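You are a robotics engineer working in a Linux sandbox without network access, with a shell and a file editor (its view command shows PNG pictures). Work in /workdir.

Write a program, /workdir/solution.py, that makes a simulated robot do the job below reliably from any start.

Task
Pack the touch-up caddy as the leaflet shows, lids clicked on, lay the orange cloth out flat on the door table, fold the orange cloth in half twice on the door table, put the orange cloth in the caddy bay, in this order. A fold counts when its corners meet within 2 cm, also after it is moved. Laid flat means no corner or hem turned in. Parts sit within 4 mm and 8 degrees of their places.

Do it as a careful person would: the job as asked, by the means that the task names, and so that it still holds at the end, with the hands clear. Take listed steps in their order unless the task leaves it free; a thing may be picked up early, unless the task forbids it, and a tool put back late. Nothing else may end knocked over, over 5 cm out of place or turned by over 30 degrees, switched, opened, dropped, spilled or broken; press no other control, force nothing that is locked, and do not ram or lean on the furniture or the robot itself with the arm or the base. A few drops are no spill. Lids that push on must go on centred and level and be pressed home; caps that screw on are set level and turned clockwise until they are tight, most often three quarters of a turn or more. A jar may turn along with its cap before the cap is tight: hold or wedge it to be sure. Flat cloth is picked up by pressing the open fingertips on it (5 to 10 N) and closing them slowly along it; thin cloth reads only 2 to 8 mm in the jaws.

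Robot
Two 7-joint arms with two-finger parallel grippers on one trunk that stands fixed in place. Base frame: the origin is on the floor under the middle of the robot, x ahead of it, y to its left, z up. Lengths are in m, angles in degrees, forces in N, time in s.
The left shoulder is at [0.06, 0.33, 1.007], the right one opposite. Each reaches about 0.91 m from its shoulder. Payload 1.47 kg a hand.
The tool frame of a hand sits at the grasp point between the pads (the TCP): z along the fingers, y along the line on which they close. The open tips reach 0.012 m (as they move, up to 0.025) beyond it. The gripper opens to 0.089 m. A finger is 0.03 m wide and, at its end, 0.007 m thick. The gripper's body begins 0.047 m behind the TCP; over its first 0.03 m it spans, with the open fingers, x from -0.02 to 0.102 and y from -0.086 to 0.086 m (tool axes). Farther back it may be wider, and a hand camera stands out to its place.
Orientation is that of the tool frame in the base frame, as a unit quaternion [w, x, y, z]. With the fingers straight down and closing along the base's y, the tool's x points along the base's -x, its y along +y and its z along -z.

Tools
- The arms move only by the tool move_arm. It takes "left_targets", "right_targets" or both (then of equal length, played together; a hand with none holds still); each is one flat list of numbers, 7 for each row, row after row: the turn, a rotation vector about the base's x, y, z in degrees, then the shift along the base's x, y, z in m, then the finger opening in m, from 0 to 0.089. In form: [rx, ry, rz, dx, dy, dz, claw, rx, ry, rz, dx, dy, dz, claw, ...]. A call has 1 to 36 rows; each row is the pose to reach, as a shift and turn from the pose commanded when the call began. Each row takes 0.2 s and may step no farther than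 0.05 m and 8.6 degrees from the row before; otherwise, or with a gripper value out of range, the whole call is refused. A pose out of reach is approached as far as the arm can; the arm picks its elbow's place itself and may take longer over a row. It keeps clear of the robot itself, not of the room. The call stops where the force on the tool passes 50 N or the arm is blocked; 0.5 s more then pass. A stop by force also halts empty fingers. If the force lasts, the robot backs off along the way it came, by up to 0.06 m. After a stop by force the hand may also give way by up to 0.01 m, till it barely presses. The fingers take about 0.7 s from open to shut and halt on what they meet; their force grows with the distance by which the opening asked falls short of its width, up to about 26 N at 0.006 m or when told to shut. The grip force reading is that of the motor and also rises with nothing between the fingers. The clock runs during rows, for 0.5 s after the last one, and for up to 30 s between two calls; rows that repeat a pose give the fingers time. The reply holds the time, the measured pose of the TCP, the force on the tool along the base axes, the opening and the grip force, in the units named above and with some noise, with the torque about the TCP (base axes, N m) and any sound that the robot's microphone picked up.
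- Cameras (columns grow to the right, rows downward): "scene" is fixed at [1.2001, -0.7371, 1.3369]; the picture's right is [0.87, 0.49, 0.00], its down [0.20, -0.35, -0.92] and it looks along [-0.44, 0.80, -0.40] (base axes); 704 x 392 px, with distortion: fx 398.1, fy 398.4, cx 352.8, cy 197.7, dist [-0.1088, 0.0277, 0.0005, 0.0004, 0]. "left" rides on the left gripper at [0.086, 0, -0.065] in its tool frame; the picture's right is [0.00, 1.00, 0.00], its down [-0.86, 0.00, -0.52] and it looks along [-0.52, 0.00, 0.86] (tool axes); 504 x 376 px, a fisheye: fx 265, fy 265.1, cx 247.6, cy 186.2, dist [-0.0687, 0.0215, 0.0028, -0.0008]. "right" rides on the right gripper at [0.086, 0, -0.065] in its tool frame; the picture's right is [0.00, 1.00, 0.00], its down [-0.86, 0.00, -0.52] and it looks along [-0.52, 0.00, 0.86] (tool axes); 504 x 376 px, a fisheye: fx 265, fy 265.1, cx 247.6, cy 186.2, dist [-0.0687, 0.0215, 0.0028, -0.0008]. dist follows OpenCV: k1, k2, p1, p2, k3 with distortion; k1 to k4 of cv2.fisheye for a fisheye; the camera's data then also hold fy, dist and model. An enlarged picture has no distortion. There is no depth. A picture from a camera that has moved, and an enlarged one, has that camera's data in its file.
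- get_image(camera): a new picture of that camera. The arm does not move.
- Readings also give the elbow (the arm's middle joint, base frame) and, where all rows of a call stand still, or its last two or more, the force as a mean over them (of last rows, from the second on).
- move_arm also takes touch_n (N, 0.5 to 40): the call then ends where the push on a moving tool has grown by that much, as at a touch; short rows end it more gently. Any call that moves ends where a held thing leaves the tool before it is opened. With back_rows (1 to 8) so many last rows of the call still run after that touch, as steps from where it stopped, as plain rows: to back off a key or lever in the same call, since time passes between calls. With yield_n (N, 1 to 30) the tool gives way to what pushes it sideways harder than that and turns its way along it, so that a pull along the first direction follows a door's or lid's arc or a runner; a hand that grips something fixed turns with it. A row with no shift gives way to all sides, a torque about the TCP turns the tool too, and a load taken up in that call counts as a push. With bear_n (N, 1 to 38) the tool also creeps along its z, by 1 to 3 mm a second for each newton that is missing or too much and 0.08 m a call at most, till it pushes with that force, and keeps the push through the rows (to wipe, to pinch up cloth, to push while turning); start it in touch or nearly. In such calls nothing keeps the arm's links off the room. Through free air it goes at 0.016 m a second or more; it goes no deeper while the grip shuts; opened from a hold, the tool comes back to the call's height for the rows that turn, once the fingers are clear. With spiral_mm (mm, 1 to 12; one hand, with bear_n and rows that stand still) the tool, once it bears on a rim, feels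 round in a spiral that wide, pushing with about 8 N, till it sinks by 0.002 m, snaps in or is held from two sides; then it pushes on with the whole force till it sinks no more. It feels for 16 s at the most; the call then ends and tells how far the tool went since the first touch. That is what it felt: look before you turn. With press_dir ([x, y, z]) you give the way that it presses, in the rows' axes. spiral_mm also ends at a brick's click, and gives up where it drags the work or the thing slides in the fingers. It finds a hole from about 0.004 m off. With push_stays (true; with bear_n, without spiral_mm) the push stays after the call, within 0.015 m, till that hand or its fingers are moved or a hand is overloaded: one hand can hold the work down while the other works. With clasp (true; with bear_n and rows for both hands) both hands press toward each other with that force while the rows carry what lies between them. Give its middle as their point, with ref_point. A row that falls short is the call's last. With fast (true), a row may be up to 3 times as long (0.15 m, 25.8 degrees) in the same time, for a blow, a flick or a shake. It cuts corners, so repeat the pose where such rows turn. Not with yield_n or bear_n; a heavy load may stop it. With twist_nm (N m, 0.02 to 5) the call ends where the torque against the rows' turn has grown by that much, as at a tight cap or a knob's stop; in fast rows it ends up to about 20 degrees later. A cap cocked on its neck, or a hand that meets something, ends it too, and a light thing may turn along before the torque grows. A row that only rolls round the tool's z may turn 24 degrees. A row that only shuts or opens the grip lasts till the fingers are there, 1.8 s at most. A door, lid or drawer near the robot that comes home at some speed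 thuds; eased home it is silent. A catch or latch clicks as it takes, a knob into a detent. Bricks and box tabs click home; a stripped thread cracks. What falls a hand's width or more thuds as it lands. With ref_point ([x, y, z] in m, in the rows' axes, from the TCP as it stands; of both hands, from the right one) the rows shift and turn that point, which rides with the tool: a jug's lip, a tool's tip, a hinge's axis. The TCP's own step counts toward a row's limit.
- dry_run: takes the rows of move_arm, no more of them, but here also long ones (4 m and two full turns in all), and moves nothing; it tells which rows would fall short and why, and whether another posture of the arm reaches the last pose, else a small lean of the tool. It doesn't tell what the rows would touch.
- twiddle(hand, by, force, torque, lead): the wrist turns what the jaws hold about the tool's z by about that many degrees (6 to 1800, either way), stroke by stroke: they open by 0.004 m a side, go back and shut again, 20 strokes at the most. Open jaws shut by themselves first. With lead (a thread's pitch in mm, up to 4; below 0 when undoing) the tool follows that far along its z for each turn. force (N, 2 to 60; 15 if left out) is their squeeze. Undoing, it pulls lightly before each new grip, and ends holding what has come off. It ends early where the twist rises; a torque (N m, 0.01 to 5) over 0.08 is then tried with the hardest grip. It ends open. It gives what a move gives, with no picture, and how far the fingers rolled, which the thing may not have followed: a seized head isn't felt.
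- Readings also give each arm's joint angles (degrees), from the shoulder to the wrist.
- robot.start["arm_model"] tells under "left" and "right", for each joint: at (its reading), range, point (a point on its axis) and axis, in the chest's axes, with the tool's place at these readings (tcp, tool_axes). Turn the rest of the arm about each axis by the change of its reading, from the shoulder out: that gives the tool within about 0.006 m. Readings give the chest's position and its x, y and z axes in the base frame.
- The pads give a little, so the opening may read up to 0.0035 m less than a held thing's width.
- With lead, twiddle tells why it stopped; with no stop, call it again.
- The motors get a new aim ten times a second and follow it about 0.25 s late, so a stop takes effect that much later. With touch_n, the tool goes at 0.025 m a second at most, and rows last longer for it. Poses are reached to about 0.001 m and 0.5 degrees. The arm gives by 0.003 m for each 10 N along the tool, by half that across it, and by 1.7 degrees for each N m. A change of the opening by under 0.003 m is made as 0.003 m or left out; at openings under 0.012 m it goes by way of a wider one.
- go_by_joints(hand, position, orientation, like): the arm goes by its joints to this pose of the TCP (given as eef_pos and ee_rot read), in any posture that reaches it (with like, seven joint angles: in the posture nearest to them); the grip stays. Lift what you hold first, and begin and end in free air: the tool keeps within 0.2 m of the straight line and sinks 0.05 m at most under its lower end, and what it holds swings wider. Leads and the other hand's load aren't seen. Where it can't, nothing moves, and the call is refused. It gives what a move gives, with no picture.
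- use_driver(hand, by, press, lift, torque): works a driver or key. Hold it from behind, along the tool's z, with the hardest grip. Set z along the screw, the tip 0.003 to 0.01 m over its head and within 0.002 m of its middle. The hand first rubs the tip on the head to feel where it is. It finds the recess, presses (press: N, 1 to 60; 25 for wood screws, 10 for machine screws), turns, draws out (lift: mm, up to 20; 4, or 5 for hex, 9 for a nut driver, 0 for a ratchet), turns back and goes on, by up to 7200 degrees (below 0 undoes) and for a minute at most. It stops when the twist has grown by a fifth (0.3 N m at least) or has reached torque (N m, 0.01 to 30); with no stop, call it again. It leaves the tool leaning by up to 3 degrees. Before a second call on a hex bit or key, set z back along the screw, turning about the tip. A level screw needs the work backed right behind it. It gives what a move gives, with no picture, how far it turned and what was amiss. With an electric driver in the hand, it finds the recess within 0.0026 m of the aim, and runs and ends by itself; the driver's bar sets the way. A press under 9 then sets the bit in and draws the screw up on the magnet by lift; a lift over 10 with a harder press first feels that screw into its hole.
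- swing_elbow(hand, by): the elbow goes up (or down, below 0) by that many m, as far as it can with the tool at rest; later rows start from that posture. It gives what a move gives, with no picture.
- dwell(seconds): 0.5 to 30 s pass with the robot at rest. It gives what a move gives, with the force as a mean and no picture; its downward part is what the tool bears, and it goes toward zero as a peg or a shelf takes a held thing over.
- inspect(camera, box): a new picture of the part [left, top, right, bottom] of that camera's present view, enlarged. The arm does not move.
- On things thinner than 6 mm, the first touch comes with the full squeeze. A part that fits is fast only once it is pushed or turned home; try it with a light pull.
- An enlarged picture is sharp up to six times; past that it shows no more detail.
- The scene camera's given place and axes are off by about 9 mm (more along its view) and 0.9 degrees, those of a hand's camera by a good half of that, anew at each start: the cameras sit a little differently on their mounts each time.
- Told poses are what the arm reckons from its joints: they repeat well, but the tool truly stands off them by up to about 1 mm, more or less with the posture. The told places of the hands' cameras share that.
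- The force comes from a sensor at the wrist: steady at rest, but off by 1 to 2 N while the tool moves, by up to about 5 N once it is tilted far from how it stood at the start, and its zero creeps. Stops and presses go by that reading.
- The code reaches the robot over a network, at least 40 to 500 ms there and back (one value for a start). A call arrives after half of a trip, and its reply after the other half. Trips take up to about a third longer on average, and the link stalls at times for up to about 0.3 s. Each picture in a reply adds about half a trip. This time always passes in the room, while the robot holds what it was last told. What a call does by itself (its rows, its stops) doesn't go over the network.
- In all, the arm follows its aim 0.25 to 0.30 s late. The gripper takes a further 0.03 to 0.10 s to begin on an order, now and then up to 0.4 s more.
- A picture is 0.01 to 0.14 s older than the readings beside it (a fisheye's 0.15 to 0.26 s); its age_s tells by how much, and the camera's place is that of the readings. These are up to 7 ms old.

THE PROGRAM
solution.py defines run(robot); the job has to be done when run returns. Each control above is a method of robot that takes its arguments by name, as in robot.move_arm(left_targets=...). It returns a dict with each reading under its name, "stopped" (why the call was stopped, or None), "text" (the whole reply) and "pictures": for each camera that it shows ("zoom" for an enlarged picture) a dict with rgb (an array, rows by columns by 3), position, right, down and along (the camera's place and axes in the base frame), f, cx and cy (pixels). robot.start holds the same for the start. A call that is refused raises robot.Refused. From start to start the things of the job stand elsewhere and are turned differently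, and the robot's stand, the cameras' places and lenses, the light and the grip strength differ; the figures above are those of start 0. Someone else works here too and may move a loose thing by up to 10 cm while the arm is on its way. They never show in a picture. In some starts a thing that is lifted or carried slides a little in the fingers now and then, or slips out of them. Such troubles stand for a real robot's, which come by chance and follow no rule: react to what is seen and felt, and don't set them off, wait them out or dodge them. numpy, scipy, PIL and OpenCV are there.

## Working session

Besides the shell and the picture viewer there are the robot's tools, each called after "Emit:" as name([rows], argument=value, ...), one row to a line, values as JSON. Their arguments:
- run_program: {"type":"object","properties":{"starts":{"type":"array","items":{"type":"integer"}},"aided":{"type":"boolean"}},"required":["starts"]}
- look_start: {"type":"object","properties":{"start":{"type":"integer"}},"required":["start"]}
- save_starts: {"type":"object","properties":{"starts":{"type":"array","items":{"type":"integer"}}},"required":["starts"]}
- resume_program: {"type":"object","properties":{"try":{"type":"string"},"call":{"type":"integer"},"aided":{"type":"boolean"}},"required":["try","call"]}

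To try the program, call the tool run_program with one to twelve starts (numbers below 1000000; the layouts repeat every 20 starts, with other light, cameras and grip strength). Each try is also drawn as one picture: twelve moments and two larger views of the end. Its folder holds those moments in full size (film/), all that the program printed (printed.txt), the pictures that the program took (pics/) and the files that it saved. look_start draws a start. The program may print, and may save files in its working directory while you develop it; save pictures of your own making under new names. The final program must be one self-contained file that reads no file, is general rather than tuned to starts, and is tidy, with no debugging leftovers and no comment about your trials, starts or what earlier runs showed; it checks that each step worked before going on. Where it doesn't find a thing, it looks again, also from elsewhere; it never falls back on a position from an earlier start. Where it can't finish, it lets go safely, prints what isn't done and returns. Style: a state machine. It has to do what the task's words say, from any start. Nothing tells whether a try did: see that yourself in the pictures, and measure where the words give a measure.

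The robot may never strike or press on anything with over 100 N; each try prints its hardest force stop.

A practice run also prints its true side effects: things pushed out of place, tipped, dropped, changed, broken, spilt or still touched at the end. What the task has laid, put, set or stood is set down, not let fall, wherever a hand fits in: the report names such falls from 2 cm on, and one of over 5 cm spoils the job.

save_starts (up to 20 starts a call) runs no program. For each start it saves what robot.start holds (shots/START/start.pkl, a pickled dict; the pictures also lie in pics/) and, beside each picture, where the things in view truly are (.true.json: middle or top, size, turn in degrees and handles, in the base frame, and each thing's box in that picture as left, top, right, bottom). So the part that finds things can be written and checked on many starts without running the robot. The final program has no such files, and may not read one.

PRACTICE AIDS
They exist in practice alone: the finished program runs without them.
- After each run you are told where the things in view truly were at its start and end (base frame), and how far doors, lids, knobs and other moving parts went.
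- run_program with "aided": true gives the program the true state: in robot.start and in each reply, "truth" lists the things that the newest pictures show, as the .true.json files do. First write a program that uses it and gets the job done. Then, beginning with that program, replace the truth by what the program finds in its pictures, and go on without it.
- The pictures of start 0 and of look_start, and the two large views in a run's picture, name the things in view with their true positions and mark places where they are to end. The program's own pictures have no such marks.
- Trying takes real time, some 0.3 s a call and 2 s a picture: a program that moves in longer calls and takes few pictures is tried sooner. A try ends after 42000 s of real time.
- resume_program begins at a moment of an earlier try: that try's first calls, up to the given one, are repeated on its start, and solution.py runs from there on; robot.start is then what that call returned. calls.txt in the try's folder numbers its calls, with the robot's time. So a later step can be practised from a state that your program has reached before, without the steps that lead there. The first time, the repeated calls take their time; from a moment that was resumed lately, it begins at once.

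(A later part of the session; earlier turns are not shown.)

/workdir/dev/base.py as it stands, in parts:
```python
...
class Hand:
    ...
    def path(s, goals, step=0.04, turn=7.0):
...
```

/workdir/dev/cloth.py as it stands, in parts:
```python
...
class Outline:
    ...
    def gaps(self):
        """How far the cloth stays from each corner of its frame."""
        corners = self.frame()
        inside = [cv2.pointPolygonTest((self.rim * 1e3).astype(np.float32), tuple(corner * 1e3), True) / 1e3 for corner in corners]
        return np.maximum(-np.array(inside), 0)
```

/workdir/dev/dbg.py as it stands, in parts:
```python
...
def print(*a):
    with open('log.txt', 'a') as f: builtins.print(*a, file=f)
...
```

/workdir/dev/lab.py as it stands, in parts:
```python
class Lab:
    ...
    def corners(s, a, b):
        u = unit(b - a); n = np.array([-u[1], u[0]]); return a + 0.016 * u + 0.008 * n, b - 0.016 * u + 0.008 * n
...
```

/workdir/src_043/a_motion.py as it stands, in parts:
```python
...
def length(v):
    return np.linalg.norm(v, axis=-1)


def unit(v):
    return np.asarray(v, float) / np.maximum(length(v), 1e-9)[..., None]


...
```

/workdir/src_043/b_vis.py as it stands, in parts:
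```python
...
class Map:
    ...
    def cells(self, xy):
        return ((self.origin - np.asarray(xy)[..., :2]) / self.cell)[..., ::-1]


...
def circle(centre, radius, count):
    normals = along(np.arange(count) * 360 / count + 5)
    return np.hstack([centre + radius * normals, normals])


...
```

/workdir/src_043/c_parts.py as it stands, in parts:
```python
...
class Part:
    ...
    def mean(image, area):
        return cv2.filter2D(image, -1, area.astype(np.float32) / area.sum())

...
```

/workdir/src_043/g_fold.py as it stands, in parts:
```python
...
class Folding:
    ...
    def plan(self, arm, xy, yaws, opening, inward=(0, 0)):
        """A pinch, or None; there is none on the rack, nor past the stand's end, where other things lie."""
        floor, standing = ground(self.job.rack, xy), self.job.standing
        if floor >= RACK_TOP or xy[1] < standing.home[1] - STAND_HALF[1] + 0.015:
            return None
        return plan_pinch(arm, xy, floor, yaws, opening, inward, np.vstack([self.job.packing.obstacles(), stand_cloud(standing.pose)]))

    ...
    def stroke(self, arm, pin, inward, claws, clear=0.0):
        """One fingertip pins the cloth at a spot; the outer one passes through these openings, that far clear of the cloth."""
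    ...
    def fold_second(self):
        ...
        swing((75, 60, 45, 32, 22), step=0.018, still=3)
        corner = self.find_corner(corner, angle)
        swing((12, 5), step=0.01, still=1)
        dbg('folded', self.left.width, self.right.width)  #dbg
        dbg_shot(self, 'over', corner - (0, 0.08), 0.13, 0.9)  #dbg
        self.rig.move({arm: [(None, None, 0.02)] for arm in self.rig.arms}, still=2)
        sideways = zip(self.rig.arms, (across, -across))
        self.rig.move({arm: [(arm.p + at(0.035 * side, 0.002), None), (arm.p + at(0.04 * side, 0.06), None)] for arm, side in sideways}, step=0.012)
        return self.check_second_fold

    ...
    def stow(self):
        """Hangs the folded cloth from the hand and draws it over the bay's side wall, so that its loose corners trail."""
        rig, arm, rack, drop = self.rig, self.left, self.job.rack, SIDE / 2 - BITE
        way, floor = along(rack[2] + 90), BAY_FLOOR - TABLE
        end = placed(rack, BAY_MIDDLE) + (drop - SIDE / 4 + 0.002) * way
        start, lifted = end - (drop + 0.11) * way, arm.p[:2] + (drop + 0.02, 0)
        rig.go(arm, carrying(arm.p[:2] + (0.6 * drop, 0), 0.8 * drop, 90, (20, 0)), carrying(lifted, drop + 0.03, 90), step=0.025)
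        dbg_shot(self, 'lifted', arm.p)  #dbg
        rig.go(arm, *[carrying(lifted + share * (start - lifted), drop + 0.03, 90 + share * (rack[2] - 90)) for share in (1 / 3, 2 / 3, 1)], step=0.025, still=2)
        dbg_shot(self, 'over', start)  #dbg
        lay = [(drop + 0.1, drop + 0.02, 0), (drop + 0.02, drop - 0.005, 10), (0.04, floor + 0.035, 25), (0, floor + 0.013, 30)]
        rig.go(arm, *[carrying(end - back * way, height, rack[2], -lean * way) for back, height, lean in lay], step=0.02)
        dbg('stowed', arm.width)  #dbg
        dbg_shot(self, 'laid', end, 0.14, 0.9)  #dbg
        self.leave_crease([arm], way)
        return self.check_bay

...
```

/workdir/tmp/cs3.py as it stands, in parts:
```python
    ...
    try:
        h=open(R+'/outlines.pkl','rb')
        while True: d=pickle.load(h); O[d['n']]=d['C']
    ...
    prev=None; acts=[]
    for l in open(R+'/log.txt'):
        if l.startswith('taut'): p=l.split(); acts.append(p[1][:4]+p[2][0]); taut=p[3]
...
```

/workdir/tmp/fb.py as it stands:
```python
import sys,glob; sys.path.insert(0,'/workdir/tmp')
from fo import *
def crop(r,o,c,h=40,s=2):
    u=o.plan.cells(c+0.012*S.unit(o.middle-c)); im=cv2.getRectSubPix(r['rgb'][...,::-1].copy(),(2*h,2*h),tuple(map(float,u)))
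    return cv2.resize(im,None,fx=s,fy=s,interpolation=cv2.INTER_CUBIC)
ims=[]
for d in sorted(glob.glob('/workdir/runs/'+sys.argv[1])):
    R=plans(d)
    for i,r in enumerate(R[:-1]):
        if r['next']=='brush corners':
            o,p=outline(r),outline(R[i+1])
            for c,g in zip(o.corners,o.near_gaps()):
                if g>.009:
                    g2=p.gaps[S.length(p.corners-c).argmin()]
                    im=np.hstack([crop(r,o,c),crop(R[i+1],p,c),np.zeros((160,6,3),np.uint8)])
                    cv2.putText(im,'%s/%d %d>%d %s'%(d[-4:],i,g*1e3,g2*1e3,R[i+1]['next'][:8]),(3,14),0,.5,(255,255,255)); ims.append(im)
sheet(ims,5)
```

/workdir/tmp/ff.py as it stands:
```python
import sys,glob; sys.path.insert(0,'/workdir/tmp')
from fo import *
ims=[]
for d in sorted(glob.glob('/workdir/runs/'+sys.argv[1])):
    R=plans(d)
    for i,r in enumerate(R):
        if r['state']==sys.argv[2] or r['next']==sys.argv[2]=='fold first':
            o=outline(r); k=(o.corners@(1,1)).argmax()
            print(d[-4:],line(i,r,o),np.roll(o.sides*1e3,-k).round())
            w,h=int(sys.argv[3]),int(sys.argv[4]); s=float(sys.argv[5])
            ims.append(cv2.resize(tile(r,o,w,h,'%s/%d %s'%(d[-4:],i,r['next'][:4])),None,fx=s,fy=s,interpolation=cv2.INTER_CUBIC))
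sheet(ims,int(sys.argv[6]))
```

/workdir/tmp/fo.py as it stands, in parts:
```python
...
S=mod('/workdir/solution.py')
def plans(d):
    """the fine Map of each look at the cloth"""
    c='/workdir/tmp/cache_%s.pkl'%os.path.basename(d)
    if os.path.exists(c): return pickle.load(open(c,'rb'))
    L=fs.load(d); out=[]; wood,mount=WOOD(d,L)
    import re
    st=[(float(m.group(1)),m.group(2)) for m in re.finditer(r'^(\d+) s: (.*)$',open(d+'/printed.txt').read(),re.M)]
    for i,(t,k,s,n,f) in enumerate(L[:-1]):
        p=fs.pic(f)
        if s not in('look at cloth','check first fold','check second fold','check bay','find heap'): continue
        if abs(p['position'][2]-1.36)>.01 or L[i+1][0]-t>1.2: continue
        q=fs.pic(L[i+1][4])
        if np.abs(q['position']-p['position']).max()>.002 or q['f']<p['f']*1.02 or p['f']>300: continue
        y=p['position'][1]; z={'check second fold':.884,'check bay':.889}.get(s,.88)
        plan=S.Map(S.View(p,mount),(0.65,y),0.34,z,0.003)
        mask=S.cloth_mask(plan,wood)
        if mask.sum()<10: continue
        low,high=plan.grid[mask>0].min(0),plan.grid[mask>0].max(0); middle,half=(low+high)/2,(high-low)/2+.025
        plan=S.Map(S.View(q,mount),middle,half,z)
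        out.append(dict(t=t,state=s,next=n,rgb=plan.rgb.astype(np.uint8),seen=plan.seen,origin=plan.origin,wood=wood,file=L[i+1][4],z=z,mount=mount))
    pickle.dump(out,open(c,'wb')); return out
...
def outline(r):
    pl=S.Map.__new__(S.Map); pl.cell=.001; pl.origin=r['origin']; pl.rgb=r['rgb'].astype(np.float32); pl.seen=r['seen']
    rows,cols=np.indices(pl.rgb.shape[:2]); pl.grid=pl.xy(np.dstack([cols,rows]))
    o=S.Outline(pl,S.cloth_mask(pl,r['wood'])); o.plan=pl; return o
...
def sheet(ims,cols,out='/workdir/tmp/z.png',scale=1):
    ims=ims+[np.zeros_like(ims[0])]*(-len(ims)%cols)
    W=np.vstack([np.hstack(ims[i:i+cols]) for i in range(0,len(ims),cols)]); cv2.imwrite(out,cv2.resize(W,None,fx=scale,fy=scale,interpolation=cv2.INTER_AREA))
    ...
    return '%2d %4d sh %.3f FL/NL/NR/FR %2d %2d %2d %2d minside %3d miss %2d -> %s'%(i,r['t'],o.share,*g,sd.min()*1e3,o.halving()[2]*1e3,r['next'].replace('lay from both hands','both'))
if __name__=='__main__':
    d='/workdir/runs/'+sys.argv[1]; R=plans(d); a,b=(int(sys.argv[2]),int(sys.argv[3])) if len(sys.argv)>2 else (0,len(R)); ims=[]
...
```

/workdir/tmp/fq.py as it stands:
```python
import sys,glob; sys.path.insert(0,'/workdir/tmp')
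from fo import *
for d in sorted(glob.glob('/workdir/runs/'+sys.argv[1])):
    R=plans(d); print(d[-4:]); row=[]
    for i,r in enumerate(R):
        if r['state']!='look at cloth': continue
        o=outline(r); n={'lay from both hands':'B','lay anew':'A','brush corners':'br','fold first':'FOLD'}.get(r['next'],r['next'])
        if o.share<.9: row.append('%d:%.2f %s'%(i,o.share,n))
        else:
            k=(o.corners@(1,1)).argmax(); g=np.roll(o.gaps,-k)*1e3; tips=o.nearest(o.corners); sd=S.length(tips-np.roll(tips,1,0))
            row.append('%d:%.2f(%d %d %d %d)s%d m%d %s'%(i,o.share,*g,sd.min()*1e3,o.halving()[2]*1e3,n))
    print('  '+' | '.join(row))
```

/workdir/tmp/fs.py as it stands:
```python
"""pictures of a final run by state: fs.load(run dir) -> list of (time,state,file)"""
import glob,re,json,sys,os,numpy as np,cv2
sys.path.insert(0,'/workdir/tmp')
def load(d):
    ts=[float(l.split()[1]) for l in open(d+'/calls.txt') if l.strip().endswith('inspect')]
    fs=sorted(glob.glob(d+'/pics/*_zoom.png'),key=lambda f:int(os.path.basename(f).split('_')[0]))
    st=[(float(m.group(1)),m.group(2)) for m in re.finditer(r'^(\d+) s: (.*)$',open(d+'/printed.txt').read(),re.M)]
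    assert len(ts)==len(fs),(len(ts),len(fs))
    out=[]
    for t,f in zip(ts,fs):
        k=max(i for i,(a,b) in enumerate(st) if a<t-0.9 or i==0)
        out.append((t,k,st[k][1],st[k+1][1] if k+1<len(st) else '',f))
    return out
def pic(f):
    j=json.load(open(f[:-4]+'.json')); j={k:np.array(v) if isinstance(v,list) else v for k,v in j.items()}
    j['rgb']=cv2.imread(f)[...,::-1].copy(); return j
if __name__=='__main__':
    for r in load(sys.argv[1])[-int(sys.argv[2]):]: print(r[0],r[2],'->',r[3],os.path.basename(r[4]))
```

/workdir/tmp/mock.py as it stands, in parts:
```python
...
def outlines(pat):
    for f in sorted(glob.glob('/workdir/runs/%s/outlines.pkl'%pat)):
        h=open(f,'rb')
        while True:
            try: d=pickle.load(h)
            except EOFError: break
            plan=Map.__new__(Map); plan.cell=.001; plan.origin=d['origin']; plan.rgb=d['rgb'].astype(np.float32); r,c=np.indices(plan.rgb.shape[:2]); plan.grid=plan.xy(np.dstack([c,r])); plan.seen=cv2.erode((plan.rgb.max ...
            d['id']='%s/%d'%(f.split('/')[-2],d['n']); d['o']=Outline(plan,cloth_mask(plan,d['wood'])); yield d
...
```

View /workdir/tmp/z.png

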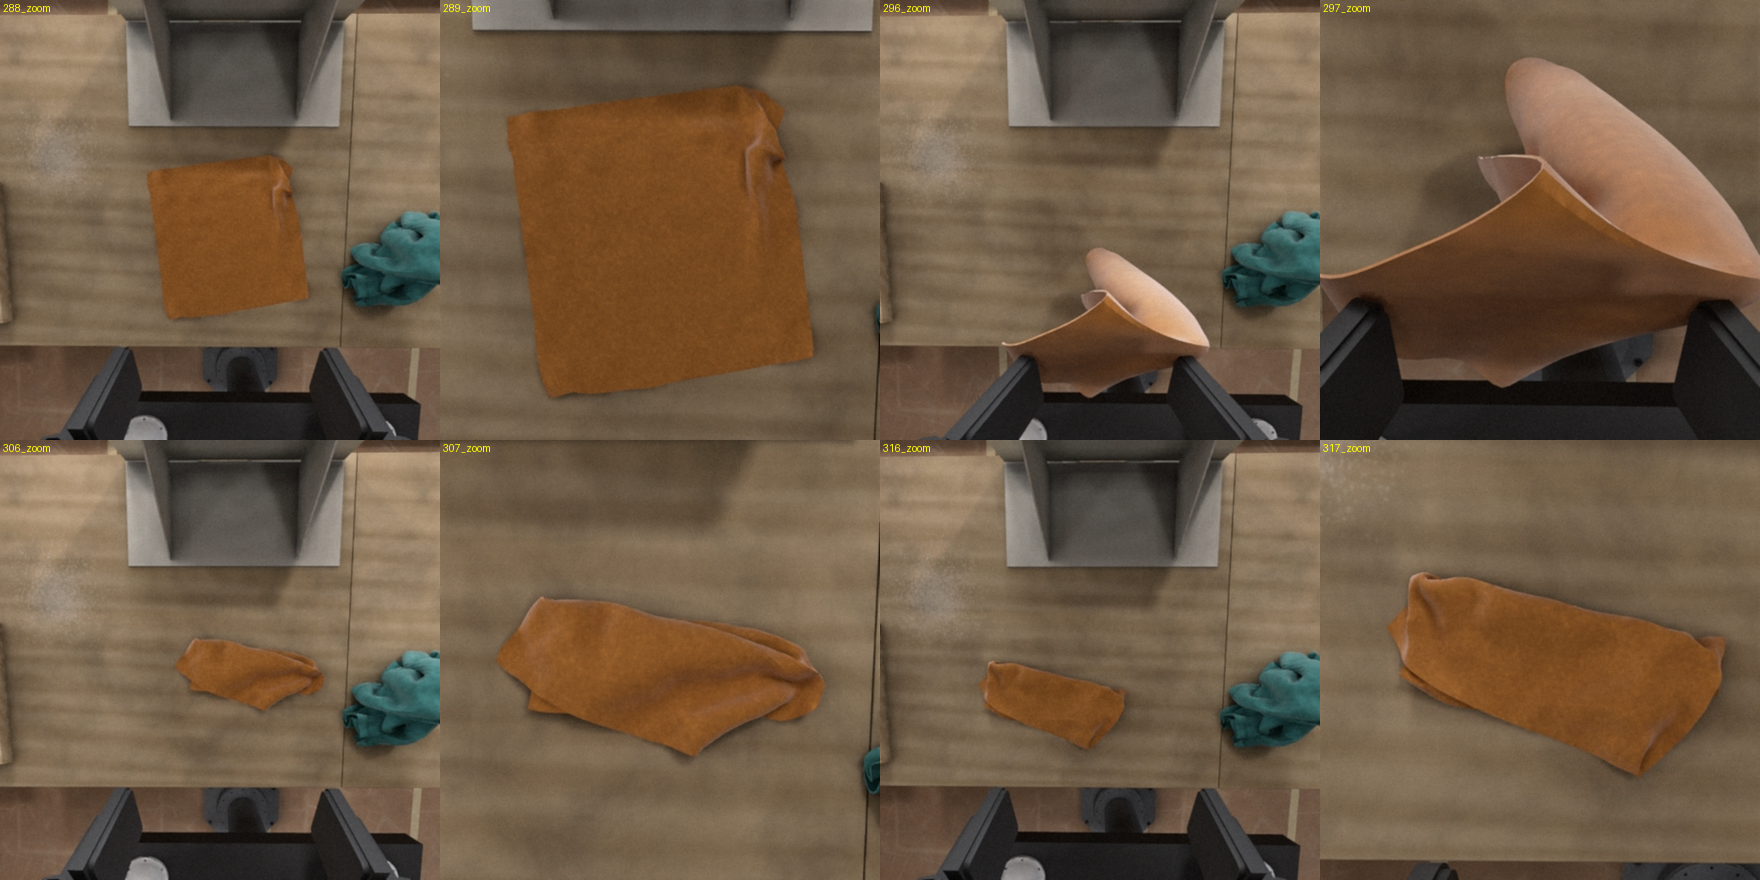

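```bash
cd /workdir
cat > tmp/ft.py <<'E'
import sys,glob,re,itertools; sys.path.insert(0,'/workdir/tmp')
from fo import *
END={1001:6.5,1004:13.4,1006:13.9,1009:9.4,1010:17.8,1011:16.4,1012:6.8,1013:10.5,1015:9.8,1016:6.4,1019:29.7}
def cases():
    out=[]
    for d in sorted(glob.glob('/workdir/runs/03[4-7]_*')):
        if not os.path.exists(d+'/outlines.pkl'): continue
        states={int(l.split()[1]):l.split()[2] for l in open(d+'/log.txt') if l.startswith('SEE')}
        f=open(d+'/outlines.pkl','rb')
        while True:
            try: r=pickle.load(f)
            except EOFError: break
            if states.get(r['n']) in('check_second_fold','check_bay'):
                r['seen']=r['rgb'].max(2)>0; o=outline(r)
                if not .23<o.share<.285 or not r['C'].any(): continue
                C=r['C']; sp=max(S.length(a-b) for a,b in itertools.combinations(C,2))
                out.append(dict(tag='%s/%s%d'%(d[-3:],states[r['n']][6],r['n']),r=r,o=o,C=C,spread=sp*1e3,bay='bay' in states[r['n']]))
    for d in sorted(glob.glob('/workdir/runs/043_*')):
        for i,r in enumerate(plans(d)):
            if r['state'] in('check second fold','check bay') and r['next']!='look at cloth':
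                out.append(dict(tag='%s/%s'%(d[-4:],r['state'][6]),r=r,o=outline(r),C=None,spread=END[int(d[-4:])],bay='bay' in r['state']))
    for c in out:
        o=c['o']; c['corner']=o.corners[(o.corners@((1,-1) if c['bay'] else (1,1))).argmax()] if c['C'] is None else o.corners[S.length(o.corners-c['C'][:,:2].mean(0)).argmin()]
    return out
if __name__=='__main__':
    ims=[]
    for c in cases():
        o,r=c['o'],c['r']; m=c['corner']+0.022*S.unit(o.middle-c['corner']); u=o.plan.cells(m)
        im=cv2.resize(cv2.getRectSubPix(r['rgb'][...,::-1].copy(),(60,60),tuple(map(float,u))),None,fx=3,fy=3,interpolation=cv2.INTER_CUBIC)
        if c['C'] is not None:
            for q in c['C']: cv2.circle(im,tuple(((o.plan.cells(q)-u+30)*3).astype(int).tolist()),1,(255,0,0),-1)
        cv2.putText(im,'%s %d z%s'%(c['tag'],c['spread'],'' if c['C'] is None else int(np.ptp(c['C'][:,2])*1e3)),(2,174),0,.45,(255,255,255)); ims.append(im)
    print(len(ims)); sheet(ims,10)
E
python tmp/ft.py
```

```text
56
```

View /workdir/tmp/z.png

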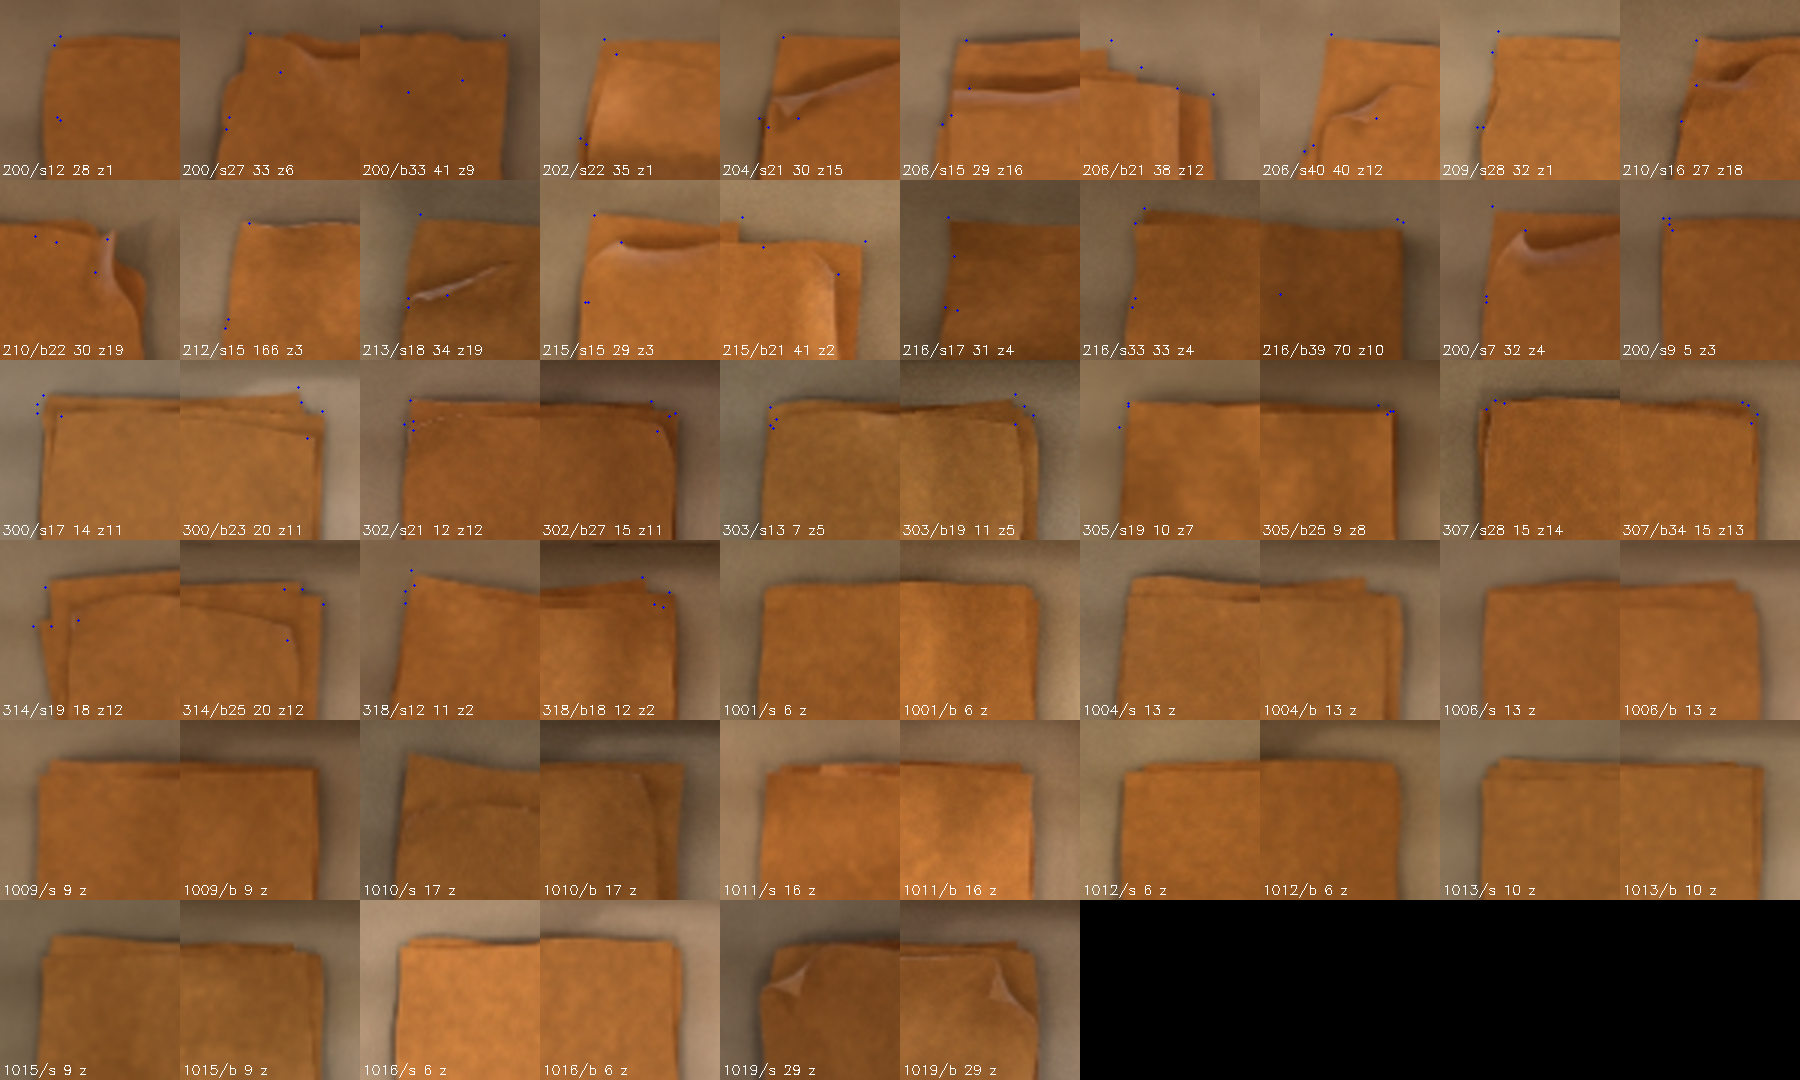

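```bash
cd /workdir; cat > tmp/fu.py <<'E'
import sys; sys.path.insert(0,'/workdir/tmp')
from ft import *
from scipy.ndimage import gaussian_filter
ims=[]
for c in cases():
    o,r=c['o'],c['r']; i=S.length(o.corners-c['corner']).argmin()
    ways=[S.unit(o.corners[j]-o.corners[i]) for j in (i-1,i-3)]
    k=np.arange(-5,60)*.001
    pts=o.corners[i]+k[:,None,None]*ways[0]+k[None,:,None]*ways[1]
    rgb=cv2.remap(o.plan.rgb,o.plan.cells(pts).astype(np.float32),None,cv2.INTER_LINEAR)
    depth=np.array([[o.depth(p) for p in row] for row in pts])
    L=np.log(rgb+4); inside=depth>.004
    pale=gaussian_filter(L[...,2]-L[...,0],1.0); pale-=np.median(pale[inside])
    g=L[...,:2].mean(2)
    e0=abs(gaussian_filter(g,(0.9,3.5),order=(1,0))); e1=abs(gaussian_filter(g,(3.5,.9),order=(0,1)))
    far=depth>.006
    u=(e0*far)[5:40,20:40].max(1); v=(e1*far)[20:40,5:40].max(0)
    th=.011
    uu=max([0]+list(np.nonzero(u>th)[0])); vv=max([0]+list(np.nonzero(v>th)[0]))
    noise=np.percentile(e0[35:60,35:60],99)
    print('%-8s spread %3d pale %.2f  u %2d (%.3f) v %2d (%.3f) noise %.4f'%(c['tag'],c['spread'],(pale*inside)[:50,:50].max(),uu,u[10:].max(),vv,v[10:].max(),noise))
    im=np.dstack([np.clip(pale*inside*600,0,255),np.clip(e0*far*12000,0,255),np.clip(e1*far*12000,0,255)]).astype(np.uint8)
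    im=cv2.resize(im,(180,180),interpolation=cv2.INTER_CUBIC); cv2.putText(im,'%s %d'%(c['tag'],c['spread']),(2,174),0,.45,(255,255,255)); ims.append(im)
sheet(ims,10)
E
python tmp/fu.py
```

```text
200/s12  spread  28 pale 0.04  u 33 (0.013) v 33 (0.015) noise 0.0164
200/s27  spread  33 pale 0.29  u 33 (0.018) v 33 (0.017) noise 0.0118
200/b33  spread  41 pale 0.08  u 33 (0.020) v 33 (0.013) noise 0.0122
202/s22  spread  35 pale 0.23  u 29 (0.019) v 34 (0.038) noise 0.0120
204/s21  spread  30 pale 0.55  u 28 (0.027) v 29 (0.091) noise 0.0116
206/s15  spread  29 pale 0.47  u 21 (0.017) v 28 (0.190) noise 0.0104
206/b21  spread  38 pale 0.17  u  0 (0.010) v 27 (0.124) noise 0.0111
206/s40  spread  40 pale 0.37  u 30 (0.026) v 34 (0.043) noise 0.0092
209/s28  spread  32 pale 0.06  u  0 (0.011) v 31 (0.016) noise 0.0109
210/s16  spread  27 pale 0.43  u 29 (0.029) v 24 (0.123) noise 0.0145
210/b22  spread  30 pale 0.42  u 34 (0.017) v 22 (0.028) noise 0.0181
212/s15  spread 166 pale 0.08  u 34 (0.026) v 24 (0.026) noise 0.0202
213/s18  spread  34 pale 0.61  u 34 (0.022) v 34 (0.063) noise 0.0149
215/s15  spread  29 pale 0.48  u 12 (0.012) v 29 (0.097) noise 0.0172
215/b21  spread  41 pale 0.32  u 21 (0.017) v 34 (0.033) noise 0.0140
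216/s17  spread  31 pale 0.16  u 34 (0.017) v 34 (0.032) noise 0.0248
216/s33  spread  33 pale 0.05  u 30 (0.011) v 33 (0.023) noise 0.0160
216/b39  spread  70 pale 0.09  u 34 (0.021) v 34 (0.016) noise 0.0221
200/s7   spread  32 pale 0.58  u 20 (0.026) v 33 (0.121) noise 0.0165
200/s9   spread   5 pale 0.04  u  0 (0.010) v 18 (0.017) noise 0.0169
300/s17  spread  14 pale 0.06  u  0 (0.009) v 12 (0.011) noise 0.0122
300/b23  spread  20 pale 0.04  u 20 (0.036) v 25 (0.017) noise 0.0129
302/s21  spread  12 pale 0.09  u  0 (0.011) v 28 (0.016) noise 0.0145
302/b27  spread  15 pale 0.04  u 15 (0.016) v 34 (0.019) noise 0.0126
303/s13  spread   7 pale 0.22  u 33 (0.015) v 34 (0.015) noise 0.0152
303/b19  spread  11 pale 0.14  u 27 (0.015) v 34 (0.027) noise 0.0169
305/s19  spread  10 pale 0.07  u 34 (0.030) v 33 (0.018) noise 0.0218
305/b25  spread   9 pale 0.05  u 21 (0.024) v 34 (0.029) noise 0.0200
307/s28  spread  15 pale 0.09  u 33 (0.019) v 28 (0.013) noise 0.0116
307/b34  spread  15 pale 0.07  u 33 (0.018) v 25 (0.017) noise 0.0131
314/s19  spread  18 pale 0.17  u 33 (0.020) v 29 (0.016) noise 0.0174
314/b25  spread  20 pale 0.16  u 34 (0.042) v 34 (0.017) noise 0.0187
318/s12  spread  11 pale 0.08  u 33 (0.021) v 28 (0.019) noise 0.0128
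318/b18  spread  12 pale 0.08  u 30 (0.018) v 34 (0.025) noise 0.0110
1001/s   spread   6 pale 0.05  u 25 (0.014) v 31 (0.017) noise 0.0151
1001/b   spread   6 pale 0.06  u 27 (0.013) v 34 (0.032) noise 0.0166
1004/s   spread  13 pale 0.10  u 32 (0.015) v 34 (0.016) noise 0.0114
1004/b   spread  13 pale 0.04  u 28 (0.015) v 34 (0.015) noise 0.0117
1006/s   spread  13 pale 0.04  u 33 (0.012) v 15 (0.012) noise 0.0118
1006/b   spread  13 pale 0.04  u 14 (0.017) v 32 (0.013) noise 0.0138
1009/s   spread   9 pale 0.08  u 33 (0.014) v 34 (0.015) noise 0.0118
1009/b   spread   9 pale 0.06  u 18 (0.016) v 28 (0.014) noise 0.0145
1010/s   spread  17 pale 0.11  u 34 (0.016) v 23 (0.060) noise 0.0129
1010/b   spread  17 pale 0.11  u 34 (0.014) v 33 (0.022) noise 0.0159
1011/s   spread  16 pale 0.07  u 31 (0.016) v 34 (0.020) noise 0.0127
1011/b   spread  16 pale 0.05  u 32 (0.023) v 34 (0.025) noise 0.0172
1012/s   spread   6 pale 0.04  u  0 (0.011) v 33 (0.016) noise 0.0140
1012/b   spread   6 pale 0.06  u 27 (0.012) v 34 (0.020) noise 0.0155
1013/s   spread  10 pale 0.02  u 34 (0.018) v 33 (0.016) noise 0.0119
1013/b   spread  10 pale 0.03  u 34 (0.015) v 20 (0.017) noise 0.0108
1015/s   spread   9 pale 0.11  u 34 (0.024) v 30 (0.012) noise 0.0233
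1015/b   spread   9 pale 0.07  u 34 (0.024) v 29 (0.017) noise 0.0231
1016/s   spread   6 pale 0.02  u 20 (0.012) v 34 (0.017) noise 0.0127
1016/b   spread   6 pale 0.02  u  0 (0.010) v 34 (0.026) noise 0.0129
1019/s   spread  29 pale 0.47  u 32 (0.051) v 29 (0.017) noise 0.0153
1019/b   spread  29 pale 0.35  u 34 (0.027) v 34 (0.064) noise 0.0175
```

View /workdir/tmp/z.png

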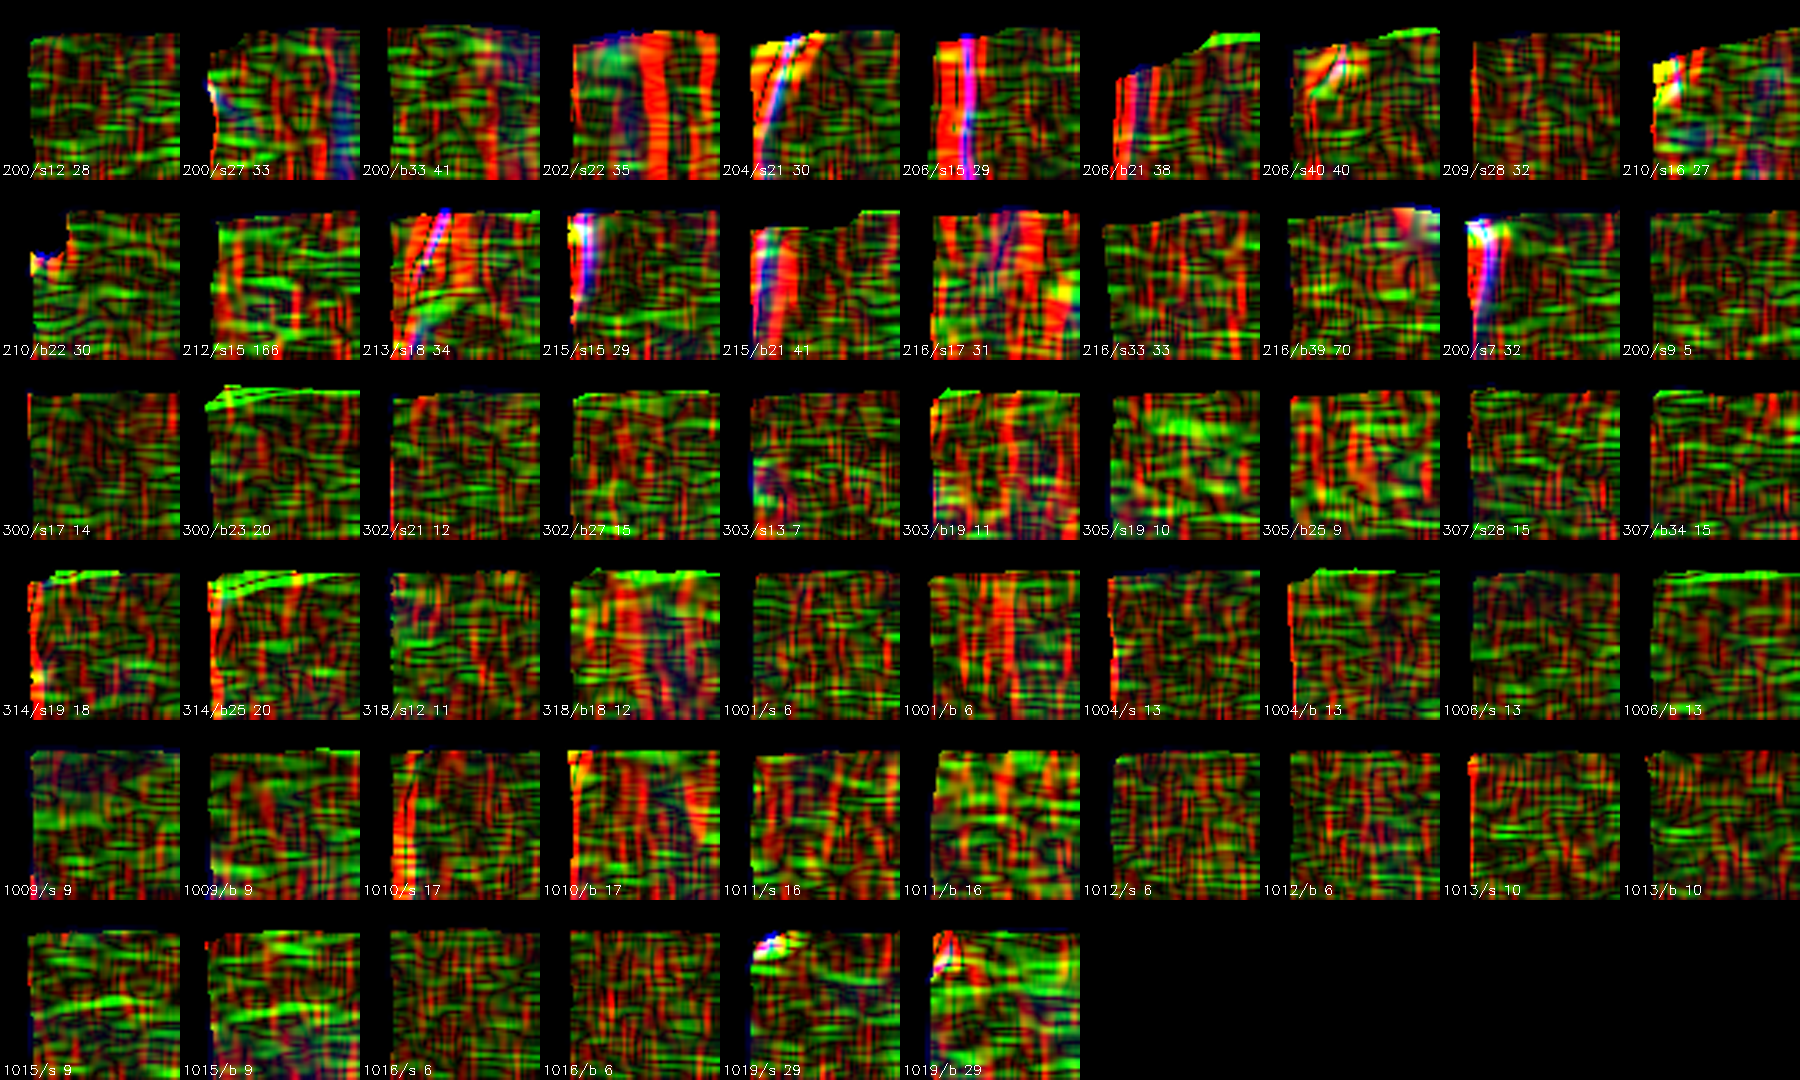

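```bash
cd /workdir; cat > tmp/fv.py <<'E'
import sys; sys.path.insert(0,'/workdir/tmp')
from ft import *
from scipy.ndimage import gaussian_filter1d as G
def firsts():
    out=[]
    for d in sorted(glob.glob('/workdir/runs/03[4-7]_*')):
        if not os.path.exists(d+'/outlines.pkl'): continue
        states={int(l.split()[1]):l.split()[2] for l in open(d+'/log.txt') if l.startswith('SEE')}
        f=open(d+'/outlines.pkl','rb')
        while True:
            try: r=pickle.load(f)
            except EOFError: break
            if states.get(r['n'])=='check_first_fold':
                r['seen']=r['rgb'].max(2)>0; o=outline(r)
                if .46<o.share<.56 and r['C'].any(): out.append(dict(tag='%s/%d'%(d[-3:],r['n']),r=r,o=o,C=r['C']))
    for d in sorted(glob.glob('/workdir/runs/043_*')):
        for i,r in enumerate(plans(d)):
            if r['state']=='check first fold': out.append(dict(tag='%s/%d'%(d[-4:],i),r=r,o=outline(r),C=None))
    return out
def lines(o,i):
    res=[]
    light=np.log(o.plan.rgb[...,:2]+4).mean(2)
    for j,k in((i-1,i-3),(i-3,i-1)):
        way,inward=S.unit(o.corners[j]-o.corners[i]),S.unit(o.corners[k]-o.corners[i])
        run=np.arange(25,70)*.001; off=np.arange(0,45)*.001; best=np.zeros(45)
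        for slope in np.arange(-.24,.09,.02):
            pts=o.corners[i]+run[:,None,None]*way+(off[None,:]+slope*run[:,None])[...,None]*inward
            v=cv2.remap(light,o.plan.cells(pts).astype(np.float32),None,cv2.INTER_LINEAR)
            e=abs(np.median(G(v,.8,axis=1,order=1)-G(v,3,axis=1,order=1)*0,0)); 
            e=np.median(G(v,1.0,axis=1,order=2),0)
            dep=np.array([min(o.depth(pts[0,m]),o.depth(pts[-1,m]),o.depth(pts[20,m])) for m in range(45)])
            best=np.maximum(best,abs(e)*(dep>.005))
        res.append(best[:38])
    return res
if __name__=='__main__':
  if sys.argv[1]=='1':
    for c in firsts():
        o=c['o']; s=''
        for name,w in(('FL',(1,1)),('NL',(-1,1))):
            i=(o.corners@w).argmax(); L=lines(o,i); t=''
            if c['C'] is not None:
                q=c['C'][S.length(c['C'][:,:2]-o.corners[i]).argsort()[:2]]; t='%2d'%(S.length(q[0]-q[1])*1e3)
            s+=' | %s true %2s gap %2d '%(name,t,o.gaps[i]*1e3)+' '.join('%2d:%2d'%(b.argmax(),b.max()*1e3) for b in L)
        print('%-8s'%c['tag'],s)
  else:
    for c in cases():
        o=c['o']; i=S.length(o.corners-c['corner']).argmin()
        if c['tag'][0]!='2': print('%-8s %3d'%(c['tag'],c['spread']),' '.join('%2d:%2d'%(b.argmax(),b.max()*1e3) for b in lines(o,i)))
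E
python tmp/fv.py 1; python tmp/fv.py 2 | paste - -
```

```text
200/5     | FL true  2 gap  6 26: 8 34: 6 | NL true  2 gap  3 37: 5 18: 4
200/20    | FL true 10 gap  7 36: 6 25: 6 | NL true 28 gap  5 28: 4  7:33
201/8     | FL true 20 gap 14 29: 5 13:22 | NL true 21 gap  7 10: 8 19:10
201/14    | FL true 10 gap  3 24: 5 21: 5 | NL true  6 gap  6 37: 6 28: 6
201/17    | FL true 12 gap  2 36: 4 22: 6 | NL true 10 gap  2 30: 8 28: 5
202/15    | FL true  5 gap  6 30: 5 15: 5 | NL true  1 gap  5 28: 4 37: 4
204/14    | FL true  7 gap  7 30: 5 28: 5 | NL true 17 gap  5 31: 4  7: 5
206/8     | FL true  5 gap 10  6: 4 27: 3 | NL true  4 gap  6 37: 5  9: 5
206/33    | FL true  6 gap  9 33: 5 35: 3 | NL true 25 gap  8 33: 6 17: 5
208/9     | FL true  9 gap 12  9:10 20: 3 | NL true  2 gap  5 20: 6  9: 5
209/21    | FL true  3 gap  6 33: 5 27: 5 | NL true  3 gap  4 35: 5 36: 4
210/9     | FL true  1 gap  4 32: 6 27: 5 | NL true 16 gap  8 36: 5  8:22
212/8     | FL true  2 gap  4 30: 7 32: 7 | NL true 20 gap  7 37: 5 20: 6
213/11    | FL true  4 gap  3 33: 7 24: 6 | NL true  4 gap  4 30: 9 32: 5
215/8     | FL true  7 gap  7 26: 5 19: 5 | NL true  3 gap  4 28: 6 21: 6
216/10    | FL true  7 gap  6 22: 6 32: 6 | NL true  4 gap  5 35: 6 18: 7
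216/26    | FL true  4 gap  5 23: 6 22:11 | NL true 10 gap  5 18: 6  8:15
200/0     | FL true  2 gap  6 27: 7 32: 5 | NL true  2 gap  3 31: 4 25: 6
200/0     | FL true  2 gap  6 27: 7 13: 4 | NL true  2 gap  3 22: 5 37: 5
300/11    | FL true  3 gap  8 30: 4 28: 4 | NL true  5 gap  2 33: 2 23: 4
302/15    | FL true  2 gap  9 16: 6 28: 7 | NL true  6 gap  4 29: 5 18: 6
303/7     | FL true  2 gap  3 37: 6 22: 7 | NL true  4 gap  5 31: 7 24: 7
305/8     | FL true  3 gap  4 24: 4 28: 6 | NL true  6 gap  8 35: 8 20: 4
305/13    | FL true  2 gap  4 31: 4 37: 5 | NL true  4 gap  8 37: 6 23: 5
307/10    | FL true 16 gap 13 16: 4 35: 5 | NL true  4 gap  4 29: 6 33: 6
307/22    | FL true 10 gap  6 29: 9 32: 9 | NL true 14 gap  6 19: 6  6:33
309/11    | FL true  5 gap  8 26: 6 32: 5 | NL true  5 gap  4 24: 5 29: 5
314/13    | FL true  8 gap  5 30: 5 18: 7 | NL true  7 gap  6 26: 5 24: 7
318/6     | FL true  4 gap  4 35: 7 27: 5 | NL true  6 gap  3 19: 7 25: 5
1001/7    | FL true    gap  1 22: 6 37: 5 | NL true    gap  8 25: 6 12: 8
1004/13   | FL true    gap  5  8: 9 22: 7 | NL true    gap  7 30: 5 25: 4
1006/8    | FL true    gap  7 32: 4 35: 5 | NL true    gap  5 28: 5 33: 4
1009/10   | FL true    gap  7 28: 5 23: 8 | NL true    gap  3 32: 6 34: 5
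1010/14   | FL true    gap  2  4:15 14:56 | NL true    gap  3 36: 6 22: 6
1010/31   | FL true    gap  4 16: 5 32: 7 | NL true    gap  5 11: 5 17: 7
1011/10   | FL true    gap 12 33: 5 31: 5 | NL true    gap  8 28: 5 16: 6
1011/20   | FL true    gap  2 10: 9 10: 5 | NL true    gap  4 28:81 14: 6
1011/47   | FL true    gap  4 33: 5 26: 7 | NL true    gap  5 21:31  5:48
1012/10   | FL true    gap  8 20: 6 26: 5 | NL true    gap 11 33: 7  6:58
1012/26   | FL true    gap  5 23: 5 35: 6 | NL true    gap  5 35: 5  4:37
1013/10   | FL true    gap  1 34: 5 26: 5 | NL true    gap  4 25: 6 35: 4
1015/11   | FL true    gap  7 32: 6 35: 6 | NL true    gap  4 10: 5 29: 7
1016/15   | FL true    gap  5 25: 5 33: 6 | NL true    gap  4 20: 6 37: 5
1017/16   | FL true    gap  9 35: 7  3:25 | NL true    gap  5 35: 8  7:15
1019/13   | FL true    gap  3 15: 5 22: 5 | NL true    gap 13  9:46 37: 5
1019/21   | FL true    gap  9 24: 5 26: 6 | NL true    gap  6 23: 5  4: 6
300/s17   14  7:14 27: 4	300/b23   20  7: 5  5:25
302/s21   12  7:35 20: 5	302/b27   15 37: 7  6:22
303/s13    7  3:16 28: 5	303/b19   11  5:46 21: 6
305/s19   10 34: 6 22: 7	305/b25    9 20: 7  9: 7
307/s28   15 30: 5 36: 5	307/b34   15 24: 6  9:10
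314/s19   18  4:43  8:12	314/b25   20  3:43 15:20
318/s12   11  8: 7 31: 5	318/b18   12 19: 6  9:27
1001/s     6 29: 7 23: 6	1001/b     6 19: 8  6: 6
1004/s    13 11:32 17: 4	1004/b    13  6:33  6:22
1006/s    13  6: 5 23: 3	1006/b    13 32: 5  7:24
1009/s     9  5:33 30: 4	1009/b     9 17: 5  5: 5
1010/s    17 11:40 34: 5	1010/b    17 11:41 37: 6
1011/s    16 27: 7 24: 7	1011/b    16 37: 7 28: 6
1012/s     6  6: 9  5: 7	1012/b     6 23: 6  8: 5
1013/s    10  8:14 31: 5	1013/b    10 30: 5 32: 5
1015/s     9  6: 7 36: 9	1015/b     9 25: 4  7: 9
1016/s     6 32: 5 19: 7	1016/b     6 26: 7  5: 5
1019/s    29  7: 6 37: 6	1019/b    29 31: 4  4:28
```

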